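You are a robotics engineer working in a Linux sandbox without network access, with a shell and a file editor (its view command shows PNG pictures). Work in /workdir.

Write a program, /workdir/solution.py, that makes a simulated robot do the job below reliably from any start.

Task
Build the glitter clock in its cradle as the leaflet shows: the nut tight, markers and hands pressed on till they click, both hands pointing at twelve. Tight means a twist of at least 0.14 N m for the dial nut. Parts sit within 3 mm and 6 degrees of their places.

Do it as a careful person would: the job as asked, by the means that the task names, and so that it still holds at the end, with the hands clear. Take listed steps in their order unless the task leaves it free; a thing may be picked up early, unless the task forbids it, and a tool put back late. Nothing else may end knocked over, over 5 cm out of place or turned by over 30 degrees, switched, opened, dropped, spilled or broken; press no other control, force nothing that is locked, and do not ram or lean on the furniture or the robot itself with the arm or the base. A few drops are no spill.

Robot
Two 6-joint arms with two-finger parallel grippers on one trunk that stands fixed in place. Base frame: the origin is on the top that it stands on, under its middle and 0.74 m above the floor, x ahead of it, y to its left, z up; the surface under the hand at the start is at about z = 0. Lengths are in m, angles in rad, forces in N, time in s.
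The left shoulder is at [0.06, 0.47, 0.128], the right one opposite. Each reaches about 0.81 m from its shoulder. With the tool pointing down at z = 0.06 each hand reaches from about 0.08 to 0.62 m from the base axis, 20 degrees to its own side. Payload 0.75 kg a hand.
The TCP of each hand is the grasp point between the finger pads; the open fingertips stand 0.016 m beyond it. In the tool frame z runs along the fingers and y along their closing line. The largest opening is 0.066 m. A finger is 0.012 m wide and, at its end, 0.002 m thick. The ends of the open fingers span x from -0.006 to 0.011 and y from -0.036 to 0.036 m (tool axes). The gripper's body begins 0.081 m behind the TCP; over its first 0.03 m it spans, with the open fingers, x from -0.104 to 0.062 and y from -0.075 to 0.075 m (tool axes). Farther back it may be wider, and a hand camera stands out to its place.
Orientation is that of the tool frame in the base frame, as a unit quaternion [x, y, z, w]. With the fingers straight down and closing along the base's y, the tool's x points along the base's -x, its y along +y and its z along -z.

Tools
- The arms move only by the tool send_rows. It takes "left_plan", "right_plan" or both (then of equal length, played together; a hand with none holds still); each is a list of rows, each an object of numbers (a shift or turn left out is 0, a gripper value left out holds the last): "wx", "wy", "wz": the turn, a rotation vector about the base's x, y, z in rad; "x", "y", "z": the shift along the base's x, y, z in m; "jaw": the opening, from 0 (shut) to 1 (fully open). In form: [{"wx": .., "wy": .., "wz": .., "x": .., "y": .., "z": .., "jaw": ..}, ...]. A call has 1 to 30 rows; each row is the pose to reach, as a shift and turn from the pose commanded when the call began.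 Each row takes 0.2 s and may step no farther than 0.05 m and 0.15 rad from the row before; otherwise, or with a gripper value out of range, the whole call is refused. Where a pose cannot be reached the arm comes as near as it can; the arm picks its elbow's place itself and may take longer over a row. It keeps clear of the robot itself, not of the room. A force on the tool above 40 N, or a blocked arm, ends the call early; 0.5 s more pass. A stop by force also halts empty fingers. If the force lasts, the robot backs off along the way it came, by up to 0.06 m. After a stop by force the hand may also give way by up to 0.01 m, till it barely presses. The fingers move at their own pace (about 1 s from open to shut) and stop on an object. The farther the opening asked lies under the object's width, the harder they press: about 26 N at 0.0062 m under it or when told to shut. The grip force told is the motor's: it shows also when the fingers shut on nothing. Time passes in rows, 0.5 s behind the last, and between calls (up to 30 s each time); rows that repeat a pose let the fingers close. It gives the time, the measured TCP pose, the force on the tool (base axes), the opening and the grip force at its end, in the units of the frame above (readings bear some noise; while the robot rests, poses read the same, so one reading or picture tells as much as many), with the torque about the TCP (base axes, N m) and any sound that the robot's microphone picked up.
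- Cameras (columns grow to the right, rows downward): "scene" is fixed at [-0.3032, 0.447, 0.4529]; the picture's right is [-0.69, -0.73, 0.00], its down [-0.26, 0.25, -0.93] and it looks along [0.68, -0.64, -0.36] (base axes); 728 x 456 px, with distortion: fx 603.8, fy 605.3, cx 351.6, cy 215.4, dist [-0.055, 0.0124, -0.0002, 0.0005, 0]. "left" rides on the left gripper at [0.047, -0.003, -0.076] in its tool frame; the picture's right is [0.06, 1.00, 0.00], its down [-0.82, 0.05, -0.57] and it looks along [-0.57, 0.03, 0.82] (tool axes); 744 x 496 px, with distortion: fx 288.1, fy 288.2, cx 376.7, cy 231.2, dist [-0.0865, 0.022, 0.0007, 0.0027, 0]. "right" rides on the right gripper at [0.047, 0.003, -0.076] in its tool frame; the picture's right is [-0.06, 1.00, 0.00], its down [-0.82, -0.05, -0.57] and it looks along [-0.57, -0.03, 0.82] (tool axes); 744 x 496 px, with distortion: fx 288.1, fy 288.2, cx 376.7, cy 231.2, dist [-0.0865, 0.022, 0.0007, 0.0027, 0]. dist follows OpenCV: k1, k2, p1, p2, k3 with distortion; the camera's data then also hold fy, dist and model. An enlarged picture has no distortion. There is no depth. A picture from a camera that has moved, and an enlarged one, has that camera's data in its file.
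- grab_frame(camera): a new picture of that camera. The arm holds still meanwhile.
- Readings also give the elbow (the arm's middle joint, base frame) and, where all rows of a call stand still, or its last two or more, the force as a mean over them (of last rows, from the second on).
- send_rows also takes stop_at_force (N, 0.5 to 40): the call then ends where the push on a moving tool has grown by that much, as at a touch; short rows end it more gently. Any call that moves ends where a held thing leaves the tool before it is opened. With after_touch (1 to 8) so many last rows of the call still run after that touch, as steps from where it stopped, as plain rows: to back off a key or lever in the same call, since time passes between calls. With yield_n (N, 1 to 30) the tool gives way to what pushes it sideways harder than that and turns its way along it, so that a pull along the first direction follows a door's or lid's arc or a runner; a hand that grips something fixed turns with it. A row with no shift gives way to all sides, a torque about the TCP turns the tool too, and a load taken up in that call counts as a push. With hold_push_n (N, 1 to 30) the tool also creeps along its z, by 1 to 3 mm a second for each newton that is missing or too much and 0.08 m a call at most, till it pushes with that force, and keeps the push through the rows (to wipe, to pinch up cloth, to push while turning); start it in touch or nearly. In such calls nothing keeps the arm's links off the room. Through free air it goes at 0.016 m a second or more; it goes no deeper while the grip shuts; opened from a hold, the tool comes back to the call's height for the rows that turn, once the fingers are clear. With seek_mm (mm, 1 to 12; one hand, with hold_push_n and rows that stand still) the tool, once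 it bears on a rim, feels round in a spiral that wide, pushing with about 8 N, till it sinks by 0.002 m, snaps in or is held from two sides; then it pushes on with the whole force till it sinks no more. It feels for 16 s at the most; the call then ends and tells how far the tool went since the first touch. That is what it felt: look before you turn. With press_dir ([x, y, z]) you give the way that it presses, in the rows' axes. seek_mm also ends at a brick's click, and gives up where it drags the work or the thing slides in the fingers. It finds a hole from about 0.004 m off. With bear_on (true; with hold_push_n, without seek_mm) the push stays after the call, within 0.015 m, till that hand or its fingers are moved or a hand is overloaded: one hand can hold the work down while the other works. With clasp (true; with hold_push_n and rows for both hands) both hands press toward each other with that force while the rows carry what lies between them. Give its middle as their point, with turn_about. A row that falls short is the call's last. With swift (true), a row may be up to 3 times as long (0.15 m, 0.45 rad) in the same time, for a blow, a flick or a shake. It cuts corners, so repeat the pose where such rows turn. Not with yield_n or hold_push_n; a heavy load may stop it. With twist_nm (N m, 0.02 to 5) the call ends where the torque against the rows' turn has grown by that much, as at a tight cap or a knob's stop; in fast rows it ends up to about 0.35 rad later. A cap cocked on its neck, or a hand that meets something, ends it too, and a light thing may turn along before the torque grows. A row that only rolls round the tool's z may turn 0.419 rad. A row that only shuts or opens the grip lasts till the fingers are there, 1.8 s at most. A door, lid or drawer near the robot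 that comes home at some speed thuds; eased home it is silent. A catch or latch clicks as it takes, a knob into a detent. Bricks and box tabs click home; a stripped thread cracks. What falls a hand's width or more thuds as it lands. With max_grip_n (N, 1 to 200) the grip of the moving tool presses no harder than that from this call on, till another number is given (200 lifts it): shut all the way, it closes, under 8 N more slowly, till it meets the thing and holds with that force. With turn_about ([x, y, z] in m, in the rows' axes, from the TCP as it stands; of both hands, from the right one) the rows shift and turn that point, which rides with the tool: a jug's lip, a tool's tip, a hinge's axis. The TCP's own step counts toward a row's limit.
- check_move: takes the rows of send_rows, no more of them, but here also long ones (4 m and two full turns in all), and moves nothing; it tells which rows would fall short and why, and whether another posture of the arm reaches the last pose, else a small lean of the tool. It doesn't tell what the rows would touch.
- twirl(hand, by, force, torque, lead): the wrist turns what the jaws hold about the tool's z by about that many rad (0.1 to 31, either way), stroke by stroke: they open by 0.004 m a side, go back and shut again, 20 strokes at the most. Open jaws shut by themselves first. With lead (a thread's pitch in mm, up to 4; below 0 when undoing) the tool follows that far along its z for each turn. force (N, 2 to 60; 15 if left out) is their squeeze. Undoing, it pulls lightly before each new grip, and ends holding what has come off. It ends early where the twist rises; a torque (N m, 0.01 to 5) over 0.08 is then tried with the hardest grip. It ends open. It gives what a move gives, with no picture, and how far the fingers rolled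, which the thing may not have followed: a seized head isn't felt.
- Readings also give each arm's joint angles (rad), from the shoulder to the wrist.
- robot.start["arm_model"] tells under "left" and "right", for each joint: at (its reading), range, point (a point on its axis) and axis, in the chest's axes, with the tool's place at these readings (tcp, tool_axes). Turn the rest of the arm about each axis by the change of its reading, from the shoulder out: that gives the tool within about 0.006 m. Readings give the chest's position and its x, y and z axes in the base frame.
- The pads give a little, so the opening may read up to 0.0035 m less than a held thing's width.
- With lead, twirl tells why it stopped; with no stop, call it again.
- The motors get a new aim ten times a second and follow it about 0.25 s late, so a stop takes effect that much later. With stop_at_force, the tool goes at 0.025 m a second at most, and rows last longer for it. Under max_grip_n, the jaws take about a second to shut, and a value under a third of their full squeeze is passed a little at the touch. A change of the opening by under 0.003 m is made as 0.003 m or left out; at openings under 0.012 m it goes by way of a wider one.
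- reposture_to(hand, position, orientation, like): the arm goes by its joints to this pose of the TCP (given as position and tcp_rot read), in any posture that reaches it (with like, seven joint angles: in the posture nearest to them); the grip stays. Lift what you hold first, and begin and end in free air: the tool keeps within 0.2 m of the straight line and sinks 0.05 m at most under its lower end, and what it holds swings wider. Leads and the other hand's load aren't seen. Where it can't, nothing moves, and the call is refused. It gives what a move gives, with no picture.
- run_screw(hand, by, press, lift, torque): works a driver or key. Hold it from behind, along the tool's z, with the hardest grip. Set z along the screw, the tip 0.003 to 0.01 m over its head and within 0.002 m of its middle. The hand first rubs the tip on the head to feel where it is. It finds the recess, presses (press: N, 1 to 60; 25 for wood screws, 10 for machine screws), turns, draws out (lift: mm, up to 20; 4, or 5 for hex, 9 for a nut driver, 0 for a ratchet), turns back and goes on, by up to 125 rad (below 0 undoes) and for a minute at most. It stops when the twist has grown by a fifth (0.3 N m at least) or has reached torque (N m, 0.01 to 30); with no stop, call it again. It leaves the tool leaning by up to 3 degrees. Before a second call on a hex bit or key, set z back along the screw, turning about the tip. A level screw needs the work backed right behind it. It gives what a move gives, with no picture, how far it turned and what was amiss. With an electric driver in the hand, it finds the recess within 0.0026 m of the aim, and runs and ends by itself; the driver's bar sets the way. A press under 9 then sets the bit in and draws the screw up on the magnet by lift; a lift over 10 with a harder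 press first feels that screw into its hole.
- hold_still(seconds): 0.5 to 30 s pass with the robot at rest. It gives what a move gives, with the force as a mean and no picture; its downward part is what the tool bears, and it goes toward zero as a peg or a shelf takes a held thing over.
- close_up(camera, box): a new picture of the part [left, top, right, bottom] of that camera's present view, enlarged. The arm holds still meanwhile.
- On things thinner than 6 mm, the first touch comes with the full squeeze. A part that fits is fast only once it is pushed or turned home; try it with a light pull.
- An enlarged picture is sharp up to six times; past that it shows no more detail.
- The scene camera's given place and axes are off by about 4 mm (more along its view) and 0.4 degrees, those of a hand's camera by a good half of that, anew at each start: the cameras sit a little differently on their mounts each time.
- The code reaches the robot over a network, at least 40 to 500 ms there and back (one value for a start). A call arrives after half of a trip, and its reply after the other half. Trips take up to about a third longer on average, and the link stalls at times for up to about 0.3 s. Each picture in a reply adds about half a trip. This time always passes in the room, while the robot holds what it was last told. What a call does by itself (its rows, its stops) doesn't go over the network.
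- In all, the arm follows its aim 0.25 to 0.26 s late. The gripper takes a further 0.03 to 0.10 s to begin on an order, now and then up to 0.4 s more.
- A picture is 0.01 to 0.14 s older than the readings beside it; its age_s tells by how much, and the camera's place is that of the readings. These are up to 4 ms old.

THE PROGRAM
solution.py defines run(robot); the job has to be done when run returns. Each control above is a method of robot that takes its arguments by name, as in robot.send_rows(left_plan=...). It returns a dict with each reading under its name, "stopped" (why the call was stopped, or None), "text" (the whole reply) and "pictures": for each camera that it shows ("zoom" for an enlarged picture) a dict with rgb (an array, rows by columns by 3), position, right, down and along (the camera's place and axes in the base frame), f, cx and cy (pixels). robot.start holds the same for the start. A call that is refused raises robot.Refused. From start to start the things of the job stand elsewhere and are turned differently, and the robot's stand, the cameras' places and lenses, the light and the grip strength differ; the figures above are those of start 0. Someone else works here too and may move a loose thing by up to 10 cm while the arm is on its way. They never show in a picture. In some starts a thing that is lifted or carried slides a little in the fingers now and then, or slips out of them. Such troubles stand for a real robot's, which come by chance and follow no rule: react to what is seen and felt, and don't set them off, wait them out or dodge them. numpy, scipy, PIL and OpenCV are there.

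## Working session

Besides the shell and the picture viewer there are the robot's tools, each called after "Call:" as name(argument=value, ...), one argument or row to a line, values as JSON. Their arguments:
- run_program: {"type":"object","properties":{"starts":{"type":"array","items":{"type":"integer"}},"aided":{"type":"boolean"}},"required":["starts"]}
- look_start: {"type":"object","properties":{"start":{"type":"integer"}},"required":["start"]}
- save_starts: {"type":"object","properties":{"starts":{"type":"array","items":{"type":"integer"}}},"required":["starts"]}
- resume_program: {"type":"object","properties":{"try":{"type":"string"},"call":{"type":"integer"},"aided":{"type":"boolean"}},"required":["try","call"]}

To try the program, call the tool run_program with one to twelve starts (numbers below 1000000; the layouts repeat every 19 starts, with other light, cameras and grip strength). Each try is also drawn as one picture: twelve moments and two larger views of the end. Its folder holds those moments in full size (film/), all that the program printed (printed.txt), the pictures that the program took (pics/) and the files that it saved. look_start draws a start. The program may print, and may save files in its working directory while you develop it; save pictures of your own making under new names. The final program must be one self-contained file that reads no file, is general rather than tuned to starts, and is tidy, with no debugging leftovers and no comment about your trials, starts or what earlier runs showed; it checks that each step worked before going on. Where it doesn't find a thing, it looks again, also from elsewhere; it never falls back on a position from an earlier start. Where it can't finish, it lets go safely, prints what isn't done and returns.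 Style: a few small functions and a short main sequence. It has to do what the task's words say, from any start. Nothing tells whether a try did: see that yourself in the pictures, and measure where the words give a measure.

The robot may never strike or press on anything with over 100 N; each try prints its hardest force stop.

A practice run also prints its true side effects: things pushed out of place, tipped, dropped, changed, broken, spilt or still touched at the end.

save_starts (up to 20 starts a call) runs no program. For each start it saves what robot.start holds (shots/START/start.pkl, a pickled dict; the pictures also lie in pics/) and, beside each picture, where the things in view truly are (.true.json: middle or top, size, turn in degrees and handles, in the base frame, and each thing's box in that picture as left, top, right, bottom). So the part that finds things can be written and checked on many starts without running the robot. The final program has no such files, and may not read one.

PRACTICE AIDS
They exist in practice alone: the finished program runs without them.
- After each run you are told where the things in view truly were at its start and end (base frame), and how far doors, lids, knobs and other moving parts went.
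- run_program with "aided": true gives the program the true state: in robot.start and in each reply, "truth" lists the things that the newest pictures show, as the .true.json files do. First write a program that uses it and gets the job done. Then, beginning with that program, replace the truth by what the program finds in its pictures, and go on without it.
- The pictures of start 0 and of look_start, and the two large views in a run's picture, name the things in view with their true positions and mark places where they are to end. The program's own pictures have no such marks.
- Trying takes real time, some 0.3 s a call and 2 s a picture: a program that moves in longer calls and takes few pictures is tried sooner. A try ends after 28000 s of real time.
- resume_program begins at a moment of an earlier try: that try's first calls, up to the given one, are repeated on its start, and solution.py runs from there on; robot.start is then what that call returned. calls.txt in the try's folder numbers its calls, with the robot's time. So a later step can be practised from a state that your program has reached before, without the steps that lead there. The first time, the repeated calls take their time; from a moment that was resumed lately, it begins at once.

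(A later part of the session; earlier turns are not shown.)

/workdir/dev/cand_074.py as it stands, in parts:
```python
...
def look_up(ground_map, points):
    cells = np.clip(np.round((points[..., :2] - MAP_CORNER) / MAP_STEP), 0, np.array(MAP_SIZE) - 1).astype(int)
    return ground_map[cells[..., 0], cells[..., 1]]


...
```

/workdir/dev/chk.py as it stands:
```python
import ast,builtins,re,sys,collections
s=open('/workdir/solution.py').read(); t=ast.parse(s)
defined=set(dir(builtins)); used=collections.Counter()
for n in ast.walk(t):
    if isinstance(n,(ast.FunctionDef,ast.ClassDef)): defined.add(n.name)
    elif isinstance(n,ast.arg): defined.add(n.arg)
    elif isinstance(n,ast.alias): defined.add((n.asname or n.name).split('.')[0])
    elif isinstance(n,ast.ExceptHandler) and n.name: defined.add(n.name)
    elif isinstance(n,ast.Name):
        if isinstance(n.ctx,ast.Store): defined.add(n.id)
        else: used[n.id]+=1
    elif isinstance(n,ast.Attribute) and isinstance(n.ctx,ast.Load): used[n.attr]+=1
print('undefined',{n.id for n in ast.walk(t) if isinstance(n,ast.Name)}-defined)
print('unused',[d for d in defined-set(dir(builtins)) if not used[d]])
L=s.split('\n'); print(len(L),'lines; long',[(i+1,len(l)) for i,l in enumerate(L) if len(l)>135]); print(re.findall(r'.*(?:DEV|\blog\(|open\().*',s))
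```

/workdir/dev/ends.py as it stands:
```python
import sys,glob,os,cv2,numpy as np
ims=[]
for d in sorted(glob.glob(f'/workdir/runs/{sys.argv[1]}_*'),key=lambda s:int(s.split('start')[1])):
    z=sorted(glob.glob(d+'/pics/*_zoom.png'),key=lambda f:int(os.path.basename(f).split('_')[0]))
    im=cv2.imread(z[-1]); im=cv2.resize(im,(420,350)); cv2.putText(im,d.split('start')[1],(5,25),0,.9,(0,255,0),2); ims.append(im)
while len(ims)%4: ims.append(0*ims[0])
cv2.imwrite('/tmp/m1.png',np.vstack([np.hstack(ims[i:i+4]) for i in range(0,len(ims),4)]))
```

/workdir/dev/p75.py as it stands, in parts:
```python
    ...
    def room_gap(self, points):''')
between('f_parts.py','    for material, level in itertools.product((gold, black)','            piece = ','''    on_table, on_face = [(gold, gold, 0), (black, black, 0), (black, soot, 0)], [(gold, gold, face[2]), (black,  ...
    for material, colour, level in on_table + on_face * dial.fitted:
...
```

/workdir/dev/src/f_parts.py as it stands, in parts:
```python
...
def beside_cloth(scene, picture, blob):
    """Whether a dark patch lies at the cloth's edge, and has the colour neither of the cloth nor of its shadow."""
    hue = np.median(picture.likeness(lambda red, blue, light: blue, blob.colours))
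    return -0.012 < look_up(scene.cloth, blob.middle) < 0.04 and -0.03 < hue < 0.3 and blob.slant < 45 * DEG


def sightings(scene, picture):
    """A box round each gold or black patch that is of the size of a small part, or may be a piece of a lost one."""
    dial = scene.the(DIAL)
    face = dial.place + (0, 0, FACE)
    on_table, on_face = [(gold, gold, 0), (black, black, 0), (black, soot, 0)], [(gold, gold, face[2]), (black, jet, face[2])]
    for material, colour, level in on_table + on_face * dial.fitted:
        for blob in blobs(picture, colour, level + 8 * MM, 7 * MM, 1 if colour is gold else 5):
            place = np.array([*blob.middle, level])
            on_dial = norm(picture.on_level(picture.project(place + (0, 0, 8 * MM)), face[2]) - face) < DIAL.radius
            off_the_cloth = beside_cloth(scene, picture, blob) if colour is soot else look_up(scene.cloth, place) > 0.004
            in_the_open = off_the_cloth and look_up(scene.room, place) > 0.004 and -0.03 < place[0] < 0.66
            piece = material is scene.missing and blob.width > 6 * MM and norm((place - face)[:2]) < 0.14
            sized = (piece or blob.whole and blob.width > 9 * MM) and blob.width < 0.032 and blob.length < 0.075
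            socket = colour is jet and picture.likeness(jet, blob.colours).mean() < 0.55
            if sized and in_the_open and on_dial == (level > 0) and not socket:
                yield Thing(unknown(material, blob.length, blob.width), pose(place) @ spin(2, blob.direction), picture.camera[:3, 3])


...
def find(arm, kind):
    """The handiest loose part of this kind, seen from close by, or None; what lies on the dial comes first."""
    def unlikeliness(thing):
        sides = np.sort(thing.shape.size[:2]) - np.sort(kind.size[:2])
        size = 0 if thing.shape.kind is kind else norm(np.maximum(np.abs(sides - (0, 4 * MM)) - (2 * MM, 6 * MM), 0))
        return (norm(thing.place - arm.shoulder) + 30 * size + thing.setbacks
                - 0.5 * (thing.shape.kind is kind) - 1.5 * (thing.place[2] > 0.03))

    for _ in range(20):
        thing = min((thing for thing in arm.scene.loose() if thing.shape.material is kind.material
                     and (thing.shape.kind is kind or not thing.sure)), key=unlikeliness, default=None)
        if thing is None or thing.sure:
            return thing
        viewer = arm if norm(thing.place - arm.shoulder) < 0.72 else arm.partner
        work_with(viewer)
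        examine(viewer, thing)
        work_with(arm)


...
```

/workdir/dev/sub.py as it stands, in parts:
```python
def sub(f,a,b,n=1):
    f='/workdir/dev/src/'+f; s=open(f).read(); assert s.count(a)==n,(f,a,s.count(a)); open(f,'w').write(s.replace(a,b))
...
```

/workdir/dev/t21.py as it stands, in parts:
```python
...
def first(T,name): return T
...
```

```bash
cd /workdir/dev; python3 - <<'E'
from sub import *
sub('f_parts.py','''            off_the_cloth = beside_cloth(scene, picture, blob) if colour is soot else look_up(scene.cloth, place) > 0.004
''','''            off_the_cloth = (beside_cloth(scene, picture, blob) if colour is soot
                             else look_up(scene.cloth, place) > (-0.012 if colour is gold else 0.004))
''')
sub('f_parts.py','''    """The handiest loose part of this kind, seen from close by, or None; what lies on the dial comes first."""''','''    """The handiest loose part of this kind, seen from close by, or None.

    What lies on the dial comes first; what lies far off is examined by the other arm.
    """''')
E
python3 build.py /workdir/solution.py; python3 chk.py; cp /workdir/solution.py cand_077.py; rm -rf src_077; cp -r src src_077; diff cand_074.py cand_077.py; wc /workdir/solution.py; grep -n "log\b\|DEV\|open(" /workdir/solution.py
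```

```text
1965 lines; longest 134
undefined set()
unused ['run', '_', '__init__']
1965 lines; long []
['        logs = np.log(((self.rgb if rgb is None else rgb) + 3) / (self.white + 3).astype(np.float32))', '    grey = np.log(picture.sample(pixels)[..., 1] + 10)', '    chroma = np.log(rgb[:, ::2] / rgb[:, 1:2])', '    light = np.log(picture.sample(picture.project(moved(frame, MM * np.dstack([x, y, 35 + 0 * x]))))[..., 0] + 10)', '        votes = votes + np.log(0.02 + cv2.remap(layers, pixels.astype(np.float32), None, cv2.INTER_LINEAR))']
152a153,157
> def soot(red, blue, light):
>     """Black that stands out even beside dark blue cloth and in its shadow."""
>     return black(red, blue, light + 0.55) * ramp(blue, 0.8, 0.6)
> 
> 
798c803,805
<     return cv2.distanceTransform((~blocked).astype(np.uint8), cv2.DIST_L2, 5) * MAP_STEP
---
>     """How far each cell is from the blocked ones; inside them it is below zero."""
>     inward, outward = (cv2.distanceTransform(cells.astype(np.uint8), cv2.DIST_L2, 5) for cells in (blocked, ~blocked))
>     return (outward - inward) * MAP_STEP
851a859,862
>     def make_room(self, place):
>         """Let the fingers come close to the cloth round a part that lies beside it."""
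>         self.cloth = self.cloth + max(0.032 - look_up(self.cloth, place), 0) * ramp(norm(GROUND - place, axis=-1), 0.1, 0.05)
> 
884c895
<         self.room = distance_map(tall) - distance_map(~tall)
---
>         self.room = distance_map(tall)
1056a1068,1073
> def beside_cloth(scene, picture, blob):
>     """Whether a dark patch lies at the cloth's edge, and has the colour neither of the cloth nor of its shadow."""
>     hue = np.median(picture.likeness(lambda red, blue, light: blue, blob.colours))
>     return -0.012 < look_up(scene.cloth, blob.middle) < 0.04 and -0.03 < hue < 0.3 and blob.slant < 45 * DEG
> 
> 
1061,1063c1078,1080
<     for material, level in itertools.product((gold, black), [0] + [face[2]] * dial.fitted):
<         colour, neck = (gold, 1) if material is gold else (jet if level else black, 5)
<         for blob in blobs(picture, colour, level + 8 * MM, 7 * MM, neck):
---
>     on_table, on_face = [(gold, gold, 0), (black, black, 0), (black, soot, 0)], [(gold, gold, face[2]), (black, jet, face[2])]
>     for material, colour, level in on_table + on_face * dial.fitted:
>         for blob in blobs(picture, colour, level + 8 * MM, 7 * MM, 1 if colour is gold else 5):
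1066c1083,1085
<             in_the_open = min(look_up(scene.room, place), look_up(scene.cloth, place)) > 0.004 and -0.03 < place[0] < 0.66
---
>             off_the_cloth = (beside_cloth(scene, picture, blob) if colour is soot
>                              else look_up(scene.cloth, place) > (-0.012 if colour is gold else 0.004))
>             in_the_open = off_the_cloth and look_up(scene.room, place) > 0.004 and -0.03 < place[0] < 0.66
1112c1131,1133
<     scene.things += [new for new in fresh if not any(overlap(old, new) for old in scene.loose())]
---
>     for new in fresh:
>         if not any(overlap(old, new) for old in scene.loose()):
>             scene.things.append(new)
1269a1291,1301
> def work_with(arm):
>     """Get the other arm out of the way; the helping arm is calibrated on the tray when it is first needed."""
>     park(arm.partner)
>     if not arm.calibrated:
>         arm.errors, tray = 0 * arm.errors, copy.copy(arm.scene.the(TRAY))
>         look_round(arm)
>         calibrate(arm, tray)
>         offset = (arm.scene.the(TRAY).place - tray.place)[:2]
>         arm.errors[:2] += offset * (norm(offset) < 0.05)
> 
> 
1271c1303,1306
<     """The handiest loose part of this kind, seen from close by, or None; what lies on the dial comes first."""
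---
>     """The handiest loose part of this kind, seen from close by, or None.
> 
>     What lies on the dial comes first; what lies far off is examined by the other arm.
>     """
1283c1318,1321
<         examine(arm, thing)
---
>         viewer = arm if norm(thing.place - arm.shoulder) < 0.72 else arm.partner
>         work_with(viewer)
>         examine(viewer, thing)
>         work_with(arm)
1670,1680d1707
< def work_with(arm):
<     """Get the other arm out of the way; the helping arm is calibrated on the tray when it is first needed."""
<     park(arm.partner)
<     if not arm.calibrated:
<         arm.errors, tray = 0 * arm.errors, copy.copy(arm.scene.the(TRAY))
<         look_round(arm)
<         calibrate(arm, tray)
<         offset = (arm.scene.the(TRAY).place - tray.place)[:2]
<         arm.errors[:2] += offset * (norm(offset) < 0.05)
< 
< 
1702a1730
>     arm.scene.make_room(thing.place)
  1964  12890 101058 /workdir/solution.py
224:        logs = np.log(((self.rgb if rgb is None else rgb) + 3) / (self.white + 3).astype(np.float32))
382:    grey = np.log(picture.sample(pixels)[..., 1] + 10)
495:    chroma = np.log(rgb[:, ::2] / rgb[:, 1:2])
922:    light = np.log(picture.sample(picture.project(moved(frame, MM * np.dstack([x, y, 35 + 0 * x]))))[..., 0] + 10)
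1217:        votes = votes + np.log(0.02 + cv2.remap(layers, pixels.astype(np.float32), None, cv2.INTER_LINEAR))
```

Call:
run_program(
  starts=[96,97,98,99,100,102,103,104,105,106,107,108],
)

```text
start 96: the program ran to its end; ended at 2959 s after 1293 calls; force stops 0; side effects: none; picture: runs/077_start96/film.png
truly, at the start (base frame, m): clock cradle middle [0.411, -0.211, 0.021], turned -12.0 degrees; clock movement middle [0.146, -0.276, 0.024], turned 57.0 degrees; glitter clock dial middle [0.349, -0.424, 0.05], turned -95.0 degrees; dial nut middle [0.481, -0.083, 0.005], turned 160.0 degrees; small hour marker middle [0.172, 0.055, 0.007], turned -145.0 degrees; small hour marker middle [0.308, 0.034, 0.012], turned -90.0 degrees; large hour marker middle [0.308, 0.079, 0.012], turned -90.0 degrees; small hour marker middle [0.353, 0.034, 0.012], turned -90.0 degrees; small hour marker middle [0.124, -0.111, 0.007], turned 24.0 degrees; large hour marker middle [0.273, -0.123, 0.008], turned -121.0 degrees; small hour marker middle [0.237, -0.162, 0.007], turned -11.0 degrees; small hour marker middle [0.299, -0.043, 0.013], turned 29.0 degrees; large hour marker middle [0.353, -0.011, 0.012], turned -90.0 degrees; small hour marker middle [0.4, 0.065, 0.007], turned 91.0 degrees; small hour marker middle [0.406, -0.09, 0.007], turned 102.0 degrees; large hour marker middle [0.263, 0.034, 0.012], turned -90.0 degrees
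truly, at the end (base frame, m): clock cradle middle [0.404, -0.219, 0.021], turned -14.0 degrees; clock movement middle [0.405, -0.214, 0.053], turned -14.0 degrees; glitter clock dial middle [0.404, -0.219, 0.047], turned -14.0 degrees; dial nut middle [0.404, -0.219, 0.056], turned -90.0 degrees; small hour marker middle [0.422, -0.283, 0.055], turned -28.0 degrees; small hour marker middle [0.34, -0.237, 0.055], turned -108.0 degrees; large hour marker middle [0.34, -0.203, 0.055], turned 168.0 degrees; small hour marker middle [0.358, -0.266, 0.055], turned 6.0 degrees; small hour marker middle [0.45, -0.172, 0.055], turned -88.0 degrees; large hour marker middle [0.42, -0.155, 0.055], turned 169.0 degrees; small hour marker middle [0.467, -0.201, 0.055], turned -93.0 degrees; small hour marker middle [0.357, -0.173, 0.055], turned 38.0 degrees; large hour marker middle [0.468, -0.236, 0.055], turned -76.0 degrees; small hour marker middle [0.386, -0.156, 0.055], turned -11.0 degrees; small hour marker middle [0.451, -0.265, 0.055], turned 162.0 degrees; large hour marker middle [0.387, -0.283, 0.055], turned 131.0 degrees
Trouble with the marker at 10: the lying small marker is no longer where it was
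Trouble with the marker at 10: the lying small marker is no longer where it was
Trouble with the marker at 10: the small marker has not clicked
Trouble with the marker at 11: the fingers did not get hold of the lying small marker

start 97: the program ran to its end; ended at 2090 s after 1158 calls; force stops 0; side effects: none; picture: runs/077_start97/film.png
truly, at the start (base frame, m): clock cradle middle [0.303, -0.224, 0.021], turned 167.0 degrees; clock movement middle [0.104, -0.326, 0.024], turned 115.0 degrees; glitter clock dial middle [0.256, -0.463, 0.05], turned -79.0 degrees; dial nut middle [0.39, -0.089, 0.005], turned -15.0 degrees; small hour marker middle [0.258, -0.017, 0.012], turned -90.0 degrees; large hour marker middle [0.258, 0.028, 0.012], turned -90.0 degrees; small hour marker middle [0.303, -0.017, 0.012], turned -90.0 degrees; large hour marker middle [0.258, -0.107, 0.012], turned -90.0 degrees; small hour marker middle [0.138, -0.215, 0.007], turned 48.0 degrees; small hour marker middle [0.258, -0.062, 0.012], turned -90.0 degrees; large hour marker middle [0.384, -0.049, 0.008], turned 153.0 degrees; small hour marker middle [0.345, 0.011, 0.007], turned -67.0 degrees; small hour marker middle [0.303, -0.107, 0.012], turned -90.0 degrees; large hour marker middle [0.213, -0.017, 0.012], turned -90.0 degrees; hour hand middle [0.393, 0.002, 0.004], turned 113.0 degrees; minute hand middle [0.506, 0.025, 0.004], turned -81.0 degrees
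truly, at the end (base frame, m): clock cradle middle [0.302, -0.225, 0.021], turned 165.0 degrees; clock movement middle [0.301, -0.23, 0.053], turned 165.0 degrees; glitter clock dial middle [0.303, -0.225, 0.047], turned 164.0 degrees; dial nut middle [0.303, -0.225, 0.056], turned -166.0 degrees; small hour marker middle [0.239, -0.241, 0.055], turned 29.0 degrees; small hour marker middle [0.287, -0.161, 0.055], turned 168.0 degrees; large hour marker middle [0.366, -0.243, 0.055], turned -15.0 degrees; small hour marker middle [0.349, -0.272, 0.055], turned -21.0 degrees; small hour marker middle [0.257, -0.177, 0.055], turned -129.0 degrees; large hour marker middle [0.285, -0.288, 0.055], turned -64.0 degrees; small hour marker middle [0.255, -0.271, 0.055], turned -37.0 degrees; small hour marker middle [0.35, -0.179, 0.055], turned -82.0 degrees; large hour marker middle [0.321, -0.161, 0.055], turned 70.0 degrees; small hour marker middle [0.319, -0.289, 0.055], turned -153.0 degrees; small hour marker middle [0.367, -0.209, 0.055], turned -73.0 degrees; large hour marker middle [0.239, -0.207, 0.055], turned -128.0 degrees
Trouble with the marker at 1: the lying small marker is no longer where it was
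Trouble with the marker at 1: the right arm has no free way
Trouble with the marker at 11: the small marker has not clicked

start 98: the program ran to its end; ended at 1841 s after 967 calls; force stops 0; side effects: none; picture: runs/077_start98/film.png
truly, at the start (base frame, m): clock cradle middle [0.318, -0.244, 0.021], turned -90.0 degrees; clock movement middle [0.063, -0.315, 0.024], turned -67.0 degrees; glitter clock dial middle [0.263, -0.446, 0.05], turned -98.0 degrees; dial nut middle [0.446, -0.2, 0.005], turned -179.0 degrees; small hour marker middle [0.181, 0.022, 0.007], turned 83.0 degrees; small hour marker middle [0.257, -0.01, 0.012], turned -91.0 degrees; large hour marker middle [0.258, 0.035, 0.012], turned -91.0 degrees; small hour marker middle [0.341, -0.019, 0.007], turned 115.0 degrees; small hour marker middle [0.212, -0.054, 0.012], turned -91.0 degrees; small hour marker middle [0.153, -0.231, 0.007], turned 65.0 degrees; small hour marker middle [0.257, -0.055, 0.012], turned -91.0 degrees; large hour marker middle [0.302, -0.055, 0.012], turned -91.0 degrees; small hour marker middle [0.303, 0.035, 0.012], turned -91.0 degrees; small hour marker middle [0.343, -0.149, 0.007], turned -113.0 degrees; large hour marker middle [0.212, -0.009, 0.012], turned -91.0 degrees; hour hand middle [0.446, -0.066, 0.004], turned -140.0 degrees
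truly, at the end (base frame, m): clock cradle middle [0.316, -0.243, 0.021], turned -92.0 degrees; clock movement middle [0.321, -0.243, 0.053], turned -92.0 degrees; glitter clock dial middle [0.316, -0.243, 0.047], turned -92.0 degrees; dial nut middle [0.316, -0.243, 0.056], turned 147.0 degrees; small hour marker middle [0.374, -0.212, 0.055], turned -42.0 degrees; small hour marker middle [0.347, -0.301, 0.055], turned 177.0 degrees; large hour marker middle [0.318, -0.177, 0.055], turned 90.0 degrees; small hour marker middle [0.285, -0.185, 0.055], turned -126.0 degrees; small hour marker middle [0.258, -0.274, 0.055], turned 138.0 degrees; large hour marker middle [0.382, -0.245, 0.055], turned 32.0 degrees; small hour marker middle [0.372, -0.278, 0.055], turned 71.0 degrees; small hour marker middle [0.281, -0.299, 0.055], turned 3.0 degrees; large hour marker middle [0.25, -0.241, 0.055], turned 175.0 degrees; small hour marker middle [0.26, -0.208, 0.055], turned -74.0 degrees; small hour marker middle [0.351, -0.187, 0.055], turned 37.0 degrees; large hour marker middle [0.314, -0.309, 0.055], turned -121.0 degrees

start 99: the program ran to its end; ended at 1956 s after 1058 calls; force stops 0; side effects: none; picture: runs/077_start99/film.png
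truly, at the start (base frame, m): clock cradle middle [0.379, -0.234, 0.021], turned -104.0 degrees; clock movement middle [0.198, -0.255, 0.024], turned -63.0 degrees; glitter clock dial middle [0.42, -0.422, 0.05], turned -85.0 degrees; dial nut middle [0.456, -0.083, 0.005], turned -92.0 degrees; small hour marker middle [0.088, 0.029, 0.007], turned 68.0 degrees; small hour marker middle [0.308, 0.034, 0.012], turned -90.0 degrees; large hour marker middle [0.308, 0.079, 0.012], turned -90.0 degrees; small hour marker middle [0.476, -0.042, 0.007], turned -105.0 degrees; small hour marker middle [0.263, -0.011, 0.012], turned -90.0 degrees; large hour marker middle [0.308, -0.056, 0.012], turned -90.0 degrees; small hour marker middle [0.308, -0.011, 0.012], turned -90.0 degrees; large hour marker middle [0.416, -0.109, 0.008], turned -4.0 degrees; small hour marker middle [0.353, 0.079, 0.012], turned -90.0 degrees; small hour marker middle [0.38, -0.122, 0.007], turned -173.0 degrees; large hour marker middle [0.12, -0.035, 0.008], turned -131.0 degrees; hour hand middle [0.42, -0.026, 0.004], turned -104.0 degrees
truly, at the end (base frame, m): clock cradle middle [0.376, -0.237, 0.021], turned -107.0 degrees; clock movement middle [0.38, -0.238, 0.053], turned -107.0 degrees; glitter clock dial middle [0.376, -0.237, 0.047], turned -107.0 degrees; dial nut middle [0.376, -0.237, 0.056], turned 99.0 degrees; small hour marker middle [0.391, -0.301, 0.055], turned 36.0 degrees; small hour marker middle [0.33, -0.189, 0.055], turned 144.0 degrees; large hour marker middle [0.395, -0.174, 0.055], turned 74.0 degrees; small hour marker middle [0.424, -0.192, 0.055], turned -150.0 degrees; small hour marker middle [0.311, -0.252, 0.055], turned -112.0 degrees; large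 hour marker middle [0.357, -0.3, 0.055], turned 172.0 degrees; small hour marker middle [0.421, -0.285, 0.055], turned 31.0 degrees; small hour marker middle [0.328, -0.282, 0.055], turned -165.0 degrees; large hour marker middle [0.312, -0.218, 0.055], turned 6.0 degrees; small hour marker middle [0.361, -0.173, 0.055], turned -167.0 degrees; small hour marker middle [0.44, -0.222, 0.055], turned 155.0 degrees; large hour marker middle [0.439, -0.256, 0.055], turned 13.0 degrees
Trouble with the marker at 9: the large marker has not clicked

start 100: the program ran to its end; ended at 1983 s after 1027 calls; force stops 0; side effects: none; picture: runs/077_start100/film.png
truly, at the start (base frame, m): clock cradle middle [0.368, -0.194, 0.021], turned -90.0 degrees; clock movement middle [0.225, -0.426, 0.024], turned -25.0 degrees; glitter clock dial middle [0.4, -0.463, 0.05], turned -69.0 degrees; dial nut middle [0.497, -0.039, 0.005], turned -17.0 degrees; small hour marker middle [0.256, 0.082, 0.012], turned -88.0 degrees; small hour marker middle [0.303, 0.039, 0.012], turned -88.0 degrees; large hour marker middle [0.301, 0.084, 0.012], turned -88.0 degrees; small hour marker middle [0.348, 0.04, 0.012], turned -88.0 degrees; small hour marker middle [0.26, -0.008, 0.012], turned -88.0 degrees; large hour marker middle [0.306, -0.051, 0.012], turned -88.0 degrees; small hour marker middle [0.252, -0.105, 0.007], turned -43.0 degrees; small hour marker middle [0.305, -0.006, 0.012], turned -88.0 degrees; large hour marker middle [0.457, -0.081, 0.008], turned -56.0 degrees; small hour marker middle [0.346, 0.085, 0.012], turned -88.0 degrees; small hour marker middle [0.351, -0.049, 0.012], turned -88.0 degrees; large hour marker middle [0.258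, 0.037, 0.012], turned -88.0 degrees
truly, at the end (base frame, m): clock cradle middle [0.362, -0.197, 0.021], turned -91.0 degrees; clock movement middle [0.367, -0.197, 0.053], turned -91.0 degrees; glitter clock dial middle [0.362, -0.197, 0.047], turned -91.0 degrees; dial nut middle [0.362, -0.197, 0.056], turned -112.0 degrees; small hour marker middle [0.42, -0.166, 0.055], turned 17.0 degrees; small hour marker middle [0.305, -0.163, 0.055], turned 164.0 degrees; large hour marker middle [0.363, -0.131, 0.055], turned -166.0 degrees; small hour marker middle [0.33, -0.139, 0.055], turned -90.0 degrees; small hour marker middle [0.328, -0.254, 0.055], turned -89.0 degrees; large hour marker middle [0.428, -0.199, 0.055], turned -82.0 degrees; small hour marker middle [0.418, -0.232, 0.055], turned 164.0 degrees; small hour marker middle [0.304, -0.229, 0.055], turned -121.0 degrees; large hour marker middle [0.296, -0.196, 0.055], turned -164.0 degrees; small hour marker middle [0.396, -0.141, 0.055], turned 14.0 degrees; small hour marker middle [0.394, -0.255, 0.055], turned -82.0 degrees; large hour marker middle [0.36, -0.263, 0.055], turned -105.0 degrees
Trouble with the marker at 9: the large marker has not clicked

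start 102: the program ran to its end; ended at 1818 s after 923 calls; force stops 0; side effects: none; picture: runs/077_start102/film.png
truly, at the start (base frame, m): clock cradle middle [0.368, -0.194, 0.021], turned -90.0 degrees; clock movement middle [0.196, -0.216, 0.024], turned 93.0 degrees; glitter clock dial middle [0.323, -0.382, 0.05], turned -93.0 degrees; dial nut middle [0.481, -0.098, 0.005], turned 26.0 degrees; small hour marker middle [0.189, -0.051, 0.007], turned 157.0 degrees; small hour marker middle [0.308, 0.034, 0.012], turned -90.0 degrees; large hour marker middle [0.308, 0.079, 0.012], turned -90.0 degrees; small hour marker middle [0.353, 0.034, 0.012], turned -90.0 degrees; small hour marker middle [0.263, -0.011, 0.012], turned -90.0 degrees; large hour marker middle [0.261, -0.159, 0.008], turned 175.0 degrees; small hour marker middle [0.206, -0.141, 0.007], turned 97.0 degrees; small hour marker middle [0.308, -0.011, 0.012], turned -90.0 degrees; large hour marker middle [0.264, -0.106, 0.008], turned -171.0 degrees; small hour marker middle [0.443, 0.093, 0.007], turned -154.0 degrees; small hour marker middle [0.413, -0.044, 0.007], turned 131.0 degrees; large hour marker middle [0.144, -0.057, 0.008], turned -40.0 degrees
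truly, at the end (base frame, m): clock cradle middle [0.365, -0.193, 0.021], turned -90.0 degrees; clock movement middle [0.37, -0.194, 0.053], turned -90.0 degrees; glitter clock dial middle [0.365, -0.193, 0.047], turned -91.0 degrees; dial nut middle [0.365, -0.194, 0.056], turned 170.0 degrees; small hour marker middle [0.397, -0.251, 0.055], turned -69.0 degrees; small hour marker middle [0.308, -0.159, 0.055], turned 145.0 degrees; large hour marker middle [0.366, -0.127, 0.055], turned -127.0 degrees; small hour marker middle [0.333, -0.136, 0.055], turned 125.0 degrees; small hour marker middle [0.307, -0.225, 0.055], turned -43.0 degrees; large hour marker middle [0.431, -0.195, 0.055], turned -32.0 degrees; small hour marker middle [0.421, -0.227, 0.055], turned -64.0 degrees; small hour marker middle [0.331, -0.25, 0.055], turned -107.0 degrees; large hour marker middle [0.364, -0.259, 0.055], turned 138.0 degrees; small hour marker middle [0.423, -0.161, 0.055], turned -122.0 degrees; small hour marker middle [0.399, -0.137, 0.055], turned -8.0 degrees; large hour marker middle [0.299, -0.192, 0.055], turned -91.0 degrees

start 103: the program ran to its end; ended at 2348 s after 1070 calls; force stops 0; side effects: none; picture: runs/077_start103/film.png
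truly, at the start (base frame, m): clock cradle middle [0.401, -0.193, 0.021], turned -159.0 degrees; clock movement middle [0.25, -0.206, 0.024], turned -105.0 degrees; glitter clock dial middle [0.351, -0.458, 0.05], turned -106.0 degrees; dial nut middle [0.422, -0.066, 0.005], turned 115.0 degrees; small hour marker middle [0.17, -0.03, 0.007], turned 93.0 degrees; small hour marker middle [0.308, 0.034, 0.012], turned -90.0 degrees; large hour marker middle [0.308, 0.079, 0.012], turned -90.0 degrees; small hour marker middle [0.353, 0.034, 0.012], turned -90.0 degrees; small hour marker middle [0.263, -0.011, 0.012], turned -90.0 degrees; large hour marker middle [0.24, -0.098, 0.008], turned -94.0 degrees; small hour marker middle [0.244, -0.267, 0.007], turned -19.0 degrees; small hour marker middle [0.308, -0.011, 0.012], turned -90.0 degrees; large hour marker middle [0.44, -0.012, 0.008], turned 125.0 degrees; small hour marker middle [0.517, 0.075, 0.007], turned 153.0 degrees; small hour marker middle [0.38, -0.063, 0.007], turned 43.0 degrees; large hour marker middle [0.15, 0.056, 0.008], turned 51.0 degrees
truly, at the end (base frame, m): clock cradle middle [0.399, -0.193, 0.021], turned -160.0 degrees; clock movement middle [0.401, -0.198, 0.053], turned -160.0 degrees; glitter clock dial middle [0.399, -0.193, 0.047], turned -160.0 degrees; dial nut middle [0.399, -0.193, 0.056], turned -71.0 degrees; small hour marker middle [0.357, -0.244, 0.055], turned 11.0 degrees; small hour marker middle [0.41, -0.128, 0.055], turned 150.0 degrees; large hour marker middle [0.461, -0.17, 0.055], turned -30.0 degrees; small hour marker middle [0.441, -0.142, 0.055], turned -175.0 degrees; small hour marker middle [0.334, -0.182, 0.055], turned -70.0 degrees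; large hour marker middle [0.422, -0.255, 0.055], turned 166.0 degrees; small hour marker middle [0.388, -0.258, 0.055], turned -175.0 degrees; small hour marker middle [0.348, -0.151, 0.055], turned 142.0 degrees; large hour marker middle [0.376, -0.131, 0.055], turned 96.0 degrees; small hour marker middle [0.464, -0.204, 0.055], turned 37.0 degrees; small hour marker middle [0.45, -0.235, 0.055], turned -161.0 degrees; large hour marker middle [0.337, -0.216, 0.055], turned 141.0 degrees
Trouble with putting on the nut: the nut is no longer where it was

start 104: the program ran to its end; ended at 1629 s after 868 calls; force stops 0; side effects: none; picture: runs/077_start104/film.png
truly, at the start (base frame, m): clock cradle middle [0.406, -0.217, 0.021], turned 64.0 degrees; clock movement middle [0.24, -0.389, 0.024], turned 173.0 degrees; glitter clock dial middle [0.388, -0.481, 0.05], turned -83.0 degrees; dial nut middle [0.455, -0.046, 0.005], turned 125.0 degrees; small hour marker middle [0.263, 0.078, 0.012], turned -90.0 degrees; small hour marker middle [0.308, 0.033, 0.012], turned -90.0 degrees; large hour marker middle [0.308, 0.078, 0.012], turned -90.0 degrees; small hour marker middle [0.353, 0.033, 0.012], turned -90.0 degrees; small hour marker middle [0.263, -0.012, 0.012], turned -90.0 degrees; large hour marker middle [0.308, -0.057, 0.012], turned -90.0 degrees; small hour marker middle [0.284, -0.188, 0.007], turned 105.0 degrees; small hour marker middle [0.308, -0.012, 0.012], turned -90.0 degrees; large hour marker middle [0.353, -0.012, 0.012], turned -90.0 degrees; small hour marker middle [0.41, 0.08, 0.007], turned 122.0 degrees; small hour marker middle [0.353, -0.057, 0.012], turned -90.0 degrees; large hour marker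 middle [0.263, 0.033, 0.012], turned -90.0 degrees
truly, at the end (base frame, m): clock cradle middle [0.406, -0.217, 0.021], turned 64.0 degrees; clock movement middle [0.401, -0.214, 0.053], turned 64.0 degrees; glitter clock dial middle [0.406, -0.217, 0.047], turned 64.0 degrees; dial nut middle [0.406, -0.217, 0.056], turned 99.0 degrees; small hour marker middle [0.34, -0.221, 0.055], turned -105.0 degrees; small hour marker middle [0.442, -0.272, 0.055], turned -110.0 degrees; large hour marker middle [0.376, -0.276, 0.055], turned -124.0 degrees; small hour marker middle [0.41, -0.282, 0.055], turned 68.0 degrees; small hour marker middle [0.472, -0.213, 0.055], turned -110.0 degrees; large hour marker middle [0.347, -0.187, 0.055], turned -161.0 degrees; small hour marker middle [0.369, -0.162, 0.055], turned 116.0 degrees; small hour marker middle [0.461, -0.18, 0.055], turned -41.0 degrees; large hour marker middle [0.465, -0.246, 0.055], turned -117.0 degrees; small hour marker middle [0.351, -0.253, 0.055], turned -41.0 degrees; small hour marker middle [0.402, -0.151, 0.055], turned 123.0 degrees; large hour marker middle [0.435, -0.157, 0.055], turned 118.0 degrees

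start 105: the program ran to its end; ended at 1953 s after 1007 calls; force stops 0; side effects: none; picture: runs/077_start105/film.png
truly, at the start (base frame, m): clock cradle middle [0.334, -0.226, 0.021], turned -78.0 degrees; clock movement middle [0.13, -0.27, 0.024], turned 152.0 degrees; glitter clock dial middle [0.293, -0.423, 0.05], turned -95.0 degrees; dial nut middle [0.37, -0.06, 0.005], turned 30.0 degrees; small hour marker middle [0.163, 0.079, 0.012], turned -90.0 degrees; small hour marker middle [0.208, 0.034, 0.012], turned -90.0 degrees; large hour marker middle [0.208, 0.079, 0.012], turned -90.0 degrees; small hour marker middle [0.331, 0.081, 0.007], turned 170.0 degrees; small hour marker middle [0.163, -0.011, 0.012], turned -90.0 degrees; large hour marker middle [0.208, -0.056, 0.012], turned -90.0 degrees; small hour marker middle [0.209, -0.171, 0.007], turned -72.0 degrees; small hour marker middle [0.208, -0.011, 0.012], turned -90.0 degrees; large hour marker middle [0.309, -0.048, 0.008], turned -48.0 degrees; small hour marker middle [0.253, 0.079, 0.012], turned -90.0 degrees; small hour marker middle [0.219, -0.118, 0.007], turned 111.0 degrees; large hour marker middle [0.103, 0.041, 0.008], turned 109.0 degrees
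truly, at the end (base frame, m): clock cradle middle [0.328, -0.23, 0.021], turned -81.0 degrees; clock movement middle [0.333, -0.229, 0.053], turned -81.0 degrees; glitter clock dial middle [0.328, -0.23, 0.047], turned -82.0 degrees; dial nut middle [0.328, -0.23, 0.056], turned 28.0 degrees; small hour marker middle [0.287, -0.178, 0.055], turned -68.0 degrees; small hour marker middle [0.267, -0.206, 0.055], turned -41.0 degrees; large hour marker middle [0.318, -0.165, 0.055], turned 134.0 degrees; small hour marker middle [0.38, -0.189, 0.055], turned -159.0 degrees; small hour marker middle [0.303, -0.291, 0.055], turned -29.0 degrees; large hour marker middle [0.393, -0.221, 0.055], turned -97.0 degrees; small hour marker middle [0.389, -0.254, 0.055], turned 68.0 degrees; small hour marker middle [0.276, -0.271, 0.055], turned 151.0 degrees; large hour marker middle [0.337, -0.295, 0.055], turned 22.0 degrees; small hour marker middle [0.352, -0.169, 0.055], turned 104.0 degrees; small hour marker middle [0.369, -0.282, 0.055], turned -126.0 degrees; large hour marker middle [0.263, -0.239, 0.055], turned -102.0 degrees
Trouble with the marker at 1: the fingers did not get hold of the lying small marker

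start 106: the program ran to its end; ended at 2719 s after 1166 calls; force stops 0; side effects: none; picture: runs/077_start106/film.png
truly, at the start (base frame, m): clock cradle middle [0.368, -0.194, 0.021], turned -90.0 degrees; clock movement middle [0.207, -0.298, 0.024], turned 171.0 degrees; glitter clock dial middle [0.389, -0.426, 0.05], turned -95.0 degrees; dial nut middle [0.419, -0.083, 0.005], turned -99.0 degrees; small hour marker middle [0.131, 0.056, 0.007], turned -178.0 degrees; small hour marker middle [0.308, 0.034, 0.012], turned -90.0 degrees; large hour marker middle [0.308, 0.079, 0.012], turned -90.0 degrees; small hour marker middle [0.353, 0.034, 0.012], turned -90.0 degrees; small hour marker middle [0.151, -0.015, 0.007], turned 36.0 degrees; large hour marker middle [0.308, -0.056, 0.012], turned -90.0 degrees; small hour marker middle [0.127, -0.145, 0.007], turned -74.0 degrees; small hour marker middle [0.293, -0.035, 0.015], turned 40.0 degrees; large hour marker middle [0.399, 0.011, 0.008], turned -82.0 degrees; small hour marker middle [0.353, 0.079, 0.012], turned -90.0 degrees; small hour marker middle [0.353, -0.056, 0.012], turned -90.0 degrees; large hour marker middle [0.101, -0.042, 0.008], turned 153.0 degrees
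truly, at the end (base frame, m): clock cradle middle [0.365, -0.197, 0.021], turned -91.0 degrees; clock movement middle [0.37, -0.198, 0.053], turned -91.0 degrees; glitter clock dial middle [0.365, -0.198, 0.047], turned -91.0 degrees; dial nut middle [0.365, -0.198, 0.056], turned -171.0 degrees; small hour marker middle [0.399, -0.141, 0.055], turned -170.0 degrees; small hour marker middle [0.307, -0.23, 0.055], turned -115.0 degrees; large hour marker middle [0.366, -0.132, 0.055], turned 45.0 degrees; small hour marker middle [0.333, -0.14, 0.055], turned -97.0 degrees; small hour marker middle [0.397, -0.256, 0.055], turned 45.0 degrees; large hour marker middle [0.364, -0.264, 0.055], turned 166.0 degrees; small hour marker middle [0.421, -0.232, 0.055], turned 127.0 degrees; small hour marker middle [0.331, -0.255, 0.055], turned -31.0 degrees; large hour marker middle [0.299, -0.197, 0.055], turned -104.0 degrees; small hour marker middle [0.422, -0.166, 0.055], turned -39.0 degrees; small hour marker middle [0.308, -0.164, 0.055], turned 180.0 degrees; large hour marker middle [0.431, -0.199, 0.055], turned -122.0 degrees
Trouble with the marker at 9: the large marker has not clicked
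Trouble with the marker at 10: the small marker has slipped out of the fingers
Trouble with the marker at 10: the hand met something
Trouble with the marker at 10: the hand met something
Trouble with the marker at 10: the right arm was stopped on its way: out of reach
Trouble with the marker at 10: the left arm has no free way

start 107: the program ran to its end; ended at 2468 s after 1156 calls; force stops 0; side effects: none; picture: runs/077_start107/film.png
truly, at the start (base frame, m): clock cradle middle [0.396, -0.348, 0.021], turned -127.0 degrees; clock movement middle [0.22, -0.295, 0.024], turned 81.0 degrees; glitter clock dial middle [0.296, -0.554, 0.05], turned -103.0 degrees; dial nut middle [0.467, -0.178, 0.005], turned 59.0 degrees; small hour marker middle [0.081, -0.098, 0.007], turned 46.0 degrees; small hour marker middle [0.308, -0.066, 0.012], turned -90.0 degrees; large hour marker middle [0.308, -0.021, 0.012], turned -90.0 degrees; small hour marker middle [0.353, -0.066, 0.012], turned -90.0 degrees; small hour marker middle [0.194, -0.181, 0.007], turned -83.0 degrees; large hour marker middle [0.308, -0.156, 0.012], turned -90.0 degrees; small hour marker middle [0.118, -0.218, 0.007], turned 91.0 degrees; small hour marker middle [0.308, -0.111, 0.012], turned -90.0 degrees; large hour marker middle [0.353, -0.111, 0.012], turned -90.0 degrees; small hour marker middle [0.353, -0.021, 0.012], turned -90.0 degrees; small hour marker middle [0.414, -0.213, 0.007], turned -129.0 degrees; large hour marker middle [0.263, -0.066, 0.012], turned -90.0 degrees
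truly, at the end (base frame, m): clock cradle middle [0.391, -0.347, 0.021], turned -128.0 degrees; clock movement middle [0.395, -0.35, 0.053], turned -128.0 degrees; glitter clock dial middle [0.391, -0.346, 0.047], turned -129.0 degrees; dial nut middle [0.392, -0.347, 0.056], turned 57.0 degrees; small hour marker middle [0.33, -0.37, 0.055], turned -139.0 degrees; small hour marker middle [0.367, -0.285, 0.055], turned 171.0 degrees; large hour marker middle [0.433, -0.295, 0.055], turned 95.0 degrees; small hour marker middle [0.401, -0.281, 0.055], turned 127.0 degrees; small hour marker middle [0.416, -0.408, 0.055], turned 82.0 degrees; large hour marker middle [0.443, -0.388, 0.055], turned -129.0 degrees; small hour marker middle [0.382, -0.412, 0.055], turned 24.0 degrees; small hour marker middle [0.326, -0.337, 0.055], turned -121.0 degrees; large hour marker middle [0.34, -0.305, 0.055], turned -156.0 degrees; small hour marker middle [0.453, -0.322, 0.055], turned 78.0 degrees; small hour marker middle [0.457, -0.356, 0.055], turned -33.0 degrees; large hour marker middle [0.35, -0.398, 0.055], turned 127.0 degrees
Trouble with the movement: the movement has slipped in the fingers
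Trouble with the marker at 1: the lying small marker is no longer where it was
Trouble with the marker at 11: the small marker has not clicked

start 108: the program ran to its end; ended at 1816 s after 892 calls; force stops 0; side effects: none; picture: runs/077_start108/film.png
truly, at the start (base frame, m): clock cradle middle [0.268, -0.194, 0.021], turned -90.0 degrees; clock movement middle [0.115, -0.241, 0.024], turned 35.0 degrees; glitter clock dial middle [0.247, -0.398, 0.05], turned -92.0 degrees; dial nut middle [0.371, -0.069, 0.005], turned -77.0 degrees; small hour marker middle [0.128, 0.049, 0.012], turned -90.0 degrees; small hour marker middle [0.172, 0.004, 0.012], turned -90.0 degrees; large hour marker middle [0.173, 0.049, 0.012], turned -90.0 degrees; small hour marker middle [0.217, 0.003, 0.012], turned -90.0 degrees; small hour marker middle [0.127, -0.041, 0.012], turned -90.0 degrees; large hour marker middle [0.172, -0.086, 0.012], turned -90.0 degrees; small hour marker middle [0.127, -0.086, 0.012], turned -90.0 degrees; small hour marker middle [0.172, -0.041, 0.012], turned -90.0 degrees; large hour marker middle [0.217, -0.042, 0.012], turned -90.0 degrees; small hour marker middle [0.315, 0.067, 0.007], turned -75.0 degrees; small hour marker middle [0.316, -0.068, 0.007], turned -91.0 degrees; large hour marker middle [0.127, 0.004, 0.012], turned -90.0 degrees
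truly, at the end (base frame, m): clock cradle middle [0.267, -0.194, 0.021], turned -91.0 degrees; clock movement middle [0.272, -0.194, 0.053], turned -91.0 degrees; glitter clock dial middle [0.267, -0.193, 0.047], turned -91.0 degrees; dial nut middle [0.267, -0.193, 0.056], turned 3.0 degrees; small hour marker middle [0.301, -0.137, 0.055], turned 78.0 degrees; small hour marker middle [0.209, -0.225, 0.055], turned 139.0 degrees; large hour marker middle [0.268, -0.127, 0.055], turned 142.0 degrees; small hour marker middle [0.21, -0.159, 0.055], turned -157.0 degrees; small hour marker middle [0.298, -0.251, 0.055], turned -21.0 degrees; large hour marker middle [0.333, -0.195, 0.055], turned -85.0 degrees; small hour marker middle [0.323, -0.228, 0.055], turned 28.0 degrees; small hour marker middle [0.232, -0.25, 0.055], turned -55.0 degrees; large hour marker middle [0.265, -0.259, 0.055], turned 8.0 degrees; small hour marker middle [0.324, -0.162, 0.055], turned -126.0 degrees; small hour marker middle [0.235, -0.135, 0.055], turned 130.0 degrees; large hour marker middle [0.201, -0.192, 0.055], turned -170.0 degrees
```

```bash
cd /workdir/dev; python3 ends.py 077; (python3 meas.py 077 > /tmp/meas077.txt 2>&1 &); sed -n 220,379p src/g_skills.py; grep -c "not clicked" /workdir/runs/07[147]_*/printed.txt | grep -v ":0"; head -c 1500 /workdir/runs/077_start99/calls.txt; grep -n -i "snap\|click" /workdir/runs/077_start99/calls.txt | head -5
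```

```text
    return (arm.reply[arm.side + "_torque"][2] + 11.5 * (arm.aimed - arm.joints)[5] - 0.02) / 2


def best_stroke(arm, dial, opening):
    """The grasp of the nut from which the wrist can turn farthest, and how far that is."""
    tools = turns(72) @ pose((0, TIP[0], FACE + 6 * MM)) @ downward(-np.pi / 2)
    angles = arm.joints_for(dial.pose @ tools)[:, 5]
    clock = [thing for thing in arm.scene.things if thing.fitted]
    free = np.isfinite(arm.awkwardness(dial.pose @ tools, opening, clock, least=0.01)) & (abs(angles) < 2.3)
    spans = [np.min(angles[~free & (angles > angle)], initial=2.3) - angle - 0.1 for angle in angles] * free
    if spans.max() < 0.8:
        raise Trouble("there is no room to turn the nut")
    return tools[spans.argmax()], spans.max()


def wrench(arm):
    """Turn on in small steps till the nut is tight or the fingers slip on it; tells the greatest twist."""
    twists = []
    for _ in range(7):
        arm.roll(0.15, 0.1)
        twists.append(twist(arm))
        log("    twist", round(twist(arm), 2), arm.width)  # DEV
        peak, firm = max(twists), sum(each > 0.17 for each in twists)
        if peak > 0.25 or firm >= 3 or firm and twists[-1] < peak - 0.06:
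            break
    return peak


def tighten(arm, dial, nut):
    """Run the nut down its thread in long strokes and finish with short ones, pushing so that the cradle stays put."""
    opening, snug, peaks = GRIPS[NUT][2] * MM, False, []
    tool, span = best_stroke(arm, dial, opening)
    arm.anchor()
    arm.travel(raised(dial.pose @ tool, 0.03), opening)
    for _ in range(int(THREAD / span) + 15):
        left = 0 if snug else THREAD - nut.turned
        sight(arm, dial, dial.middle, 0.05)
        arm.settle(raised(dial.pose @ tool, -min(nut.turned / 12, 2.5) * MM), MM if left > 0.5 else 0.6 * MM)
        start = arm.joints[5]
        arm.grip(0)
        if abs(arm.width / MM - GRIPS[NUT][1] + 1) > 2.5:
            arm.grip(opening)
            raise Trouble("the nut is not on its thread")
        push = 6 if left > 0.5 else 10
        arm.push(push / 2, push)
        if left > 0.5:
            snug = stopped = arm.roll(min(span, left), 0.15 if left < 10 else 0.38, twist_nm=0.12)
        else:
            stopped, peak = False, wrench(arm)
            snug = peak > 0.14
            peaks += [peak] * int(snug)
        if not stopped:
            arm.push(-push)
        nut.turned += arm.joints[5] - start
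        log("   stroke", round(nut.turned, 1), np.round(peaks, 2).tolist(), np.round((inv(dial.pose) @ arm.tool @ pose(-TIP * (1, 0, 0)))[:3, 3] * 1e3, 1))  # DEV
        arm.grip(opening)
        if stopped:
            arm.anchor()
        arm.roll(start - arm.joints[5])
        if sum(peak > 0.22 for peak in peaks) >= 2 or len(peaks) >= 4:
            break
    arm.glide(raised(arm.tool, 0.03))
    if max(peaks, default=0) < 0.19:
        raise Trouble("the nut does not get tight")


# Heights over the dial's underside, in mm: of the rim that a part has to get past, and of where it comes to rest.
SEATS = {NUT: (29.8, 14.5), LARGE: (10, 5), SMALL: (10, 5), HOUR_HAND: (29.8, 21), MINUTE_HAND: (35.8, 30)}


def insert(arm, dial, seat, tries):
    """Line the load up with its seat, a little aside after failed tries, and lower it.

    Tells how far it has got past the rim; sliding off sideways does not count as that.
    """
    depth = np.subtract(*SEATS[arm.load.shape]) * MM
    arm.glide(raised(dial.pose @ seat, depth + 8 * MM) @ inv(arm.hold), step=0.005)
    aim(arm, dial, seat, [depth + 8 * MM])
    aside = (tries > 1) * 0.7 * MM * np.array([np.cos(2.4 * tries), np.sin(2.4 * tries), 0])
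    tool = pose(aside) @ dial.pose @ seat @ inv(arm.hold)
    arm.settle(raised(tool, depth + 2 * MM), 0.45 * MM, 8)
    arm.lower(raised(tool, max(depth - 8 * MM, 0) if arm.load.shape in HANDS else 0))
    miss = difference(arm.tool, tool)
    return depth - miss[2] - max(norm(miss[:2]) - 1.5 * MM, 0)


def press_from_above(arm, dial, seat, part, force):
    """Press on a part that stands loose in its seat, with the fingertips together or, for a hand, astride the pin."""
    sight(arm, dial, part.middle, 0.05)
    part.pose = dial.pose @ seat
    tool = pose(part.place + (0, 0, part.shape.height), arm.tool[:3, :3])
    arm.glide(raised(tool, 0.012), opening=7 * MM if part.shape in HANDS else 0, rest=8)
    arm.settle(raised(tool, 4 * MM), 0.6 * MM, 6)
    arm.lower(tool)
    arm.press(force)
    arm.glide(raised(tool, 0.02), step=0.005)


def line_up(arm, goal):
    """Turn a clock hand on its pin till it is seen to point at twelve, for it cannot be turned once it has clicked.

    Tells if it may be pressed: it does point there, and no finger bears on its blade.
    """
    for _ in range(3):
        fit = look_at_load(arm)
        error = heading(inv(goal) @ fit.pose)
        log("   line_up", round(error / DEG, 1), round(arm.hold[1, 1], 2))  # DEV
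        if fit.support > 28 and abs(error) < 2 * DEG:
            return abs(arm.hold[1, 1]) < 0.4
        arm.glide(fit.pose @ spin(2, -error) @ inv(arm.hold), step=0.004)
    return False


def grip_afresh(arm, goal, hand):
    """Take a hand that is still loose on its pin anew, as it may swing when it is let go; tells if it points at twelve."""
    for count in range(3):
        picture = arm.picture(hand.middle, hand.shape.radius)
        fit = best_fit([picture], hand.shape, goal @ turns(45), (2, 2, 3, 3, 3, 5), (4, 2, 1))
        log("  loose hand", np.round(difference(fit.pose, goal) * 1e3, 1), round(fit.match, 2))  # DEV
        hand.pose, hand.askew = fit.pose if fit.match > 0.25 else goal, True
        at_twelve = fit.match > 0.25 and abs(heading(inv(goal) @ fit.pose)) < 2.5 * DEG
        move = plan(arm, hand, goal[None])
        if count and at_twelve or not move:
            return at_twelve
        grab(arm, hand, move.grasp)
        if line_up(arm, goal):
            arm.press(30)
        let_go(arm)
        if arm.snapped:
            return True
    return False


def release(arm, dial, seat):
    """Let go of a part in its seat, and press on it from above unless it has clicked; failing that, it is loose."""
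    part = arm.load
    let_go(arm)
    for force in (29, 34, 38):
        lined_up = arm.snapped or part.shape not in HANDS or grip_afresh(arm, dial.pose @ seat, part)
        part.pose, part.sure, part.askew = dial.pose @ seat, True, True
        if lined_up and not arm.snapped:
            press_from_above(arm, dial, seat, part, force)
    if not arm.snapped:
        raise Trouble(f"the {part.shape.name} has not clicked")
    part.fitted, part.askew = True, False


def click_in(arm, dial, seat):
    """Press the load into its seat on the dial till it clicks, and let it go."""
    shape, depth, arm.snapped = arm.load.shape, np.subtract(*SEATS[arm.load.shape]) * MM, False
    carry(arm, dial.pose @ seat, depth + 25 * MM)
    aim(arm, dial, seat, [depth + 20 * MM])
    for tries in range(10):
        depth = insert(arm, dial, seat, tries)
        if (depth > 0.7 * MM or tries) and (shape not in HANDS or line_up(arm, dial.pose @ seat)):
            arm.press(min(27 + 2 * tries, 33))
        log("   pressed", tries, round(depth * 1e3, 1), arm.snapped)  # DEV
        if arm.snapped or depth > (1.6 + (shape in HANDS) - 0.1 * tries) * MM:
            return release(arm, dial, seat)
    raise Trouble(f"the {shape.name} does not go in")
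/workdir/runs/071_start76/printed.txt:1
/workdir/runs/071_start77/printed.txt:1
/workdir/runs/071_start83/printed.txt:1
/workdir/runs/077_start100/printed.txt:1
/workdir/runs/077_start106/printed.txt:1
/workdir/runs/077_start107/printed.txt:1
/workdir/runs/077_start96/printed.txt:1
/workdir/runs/077_start97/printed.txt:1
/workdir/runs/077_start99/printed.txt:1
1 4.5 s send_rows
2 7.5 s send_rows
3 7.6 s grab_frame
4 9.6 s send_rows
5 9.7 s grab_frame
6 12.6 s send_rows
7 12.7 s grab_frame
8 15.0 s send_rows
9 15.1 s grab_frame
10 17.3 s send_rows
11 17.4 s grab_frame
12 20.5 s send_rows
13 20.6 s grab_frame
14 22.6 s send_rows
15 22.7 s grab_frame
16 24.8 s send_rows
17 24.9 s grab_frame
18 30.2 s send_rows
19 30.3 s close_up
20 32.8 s send_rows
21 32.9 s close_up
22 35.5 s send_rows
23 35.6 s close_up
24 39.5 s send_rows
25 39.6 s close_up
26 43.1 s send_rows
27 43.2 s close_up
28 47.3 s send_rows
29 47.4 s close_up
30 50.9 s send_rows
31 51.0 s close_up
32 54.4 s send_rows
33 54.5 s close_up
34 57.1 s send_rows
35 57.2 s close_up
36 60.6 s send_rows
37 60.7 s close_up
38 76.5 s send_rows
39 77.7 s send_rows
40 77.9 s grab_frame
41 78.2 s close_up
42 82.7 s send_rows
43 82.8 s grab_frame
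44 83.2 s close_up
45 87.4 s send_rows
46 87.5 s grab_frame
47 87.9 s close_up
48 92.4 s send_rows
49 92.5 s grab_frame
50 92.9 s close_up
51 97.4 s send_rows
52 97.6 s close_up
53 100.3 s send_rows
54 102.5 s send_rows
55 104.7 s send_rows
56 107.5 s send_rows
57 107.6 s close_up
58 111.6 s send_rows
59 113.4 s send_rows
60 113.5 s close_up
61 113.8 s close_up
62 115.9 s send_rows
63 116.0 s close_up
64 116.4 s close_up
65 118.4 s send_rows
66 120.3 s send_rows
67 122.1 s send_rows
68 125.8 s send_rows
69 126.6 s send_rows
70 128.8 s send_rows
71 132.4 s send_rows
72 134.6 s send_rows
73 134.7 s close_up
74 139.6 s send_rows
75 139.7 s close_up
7
```

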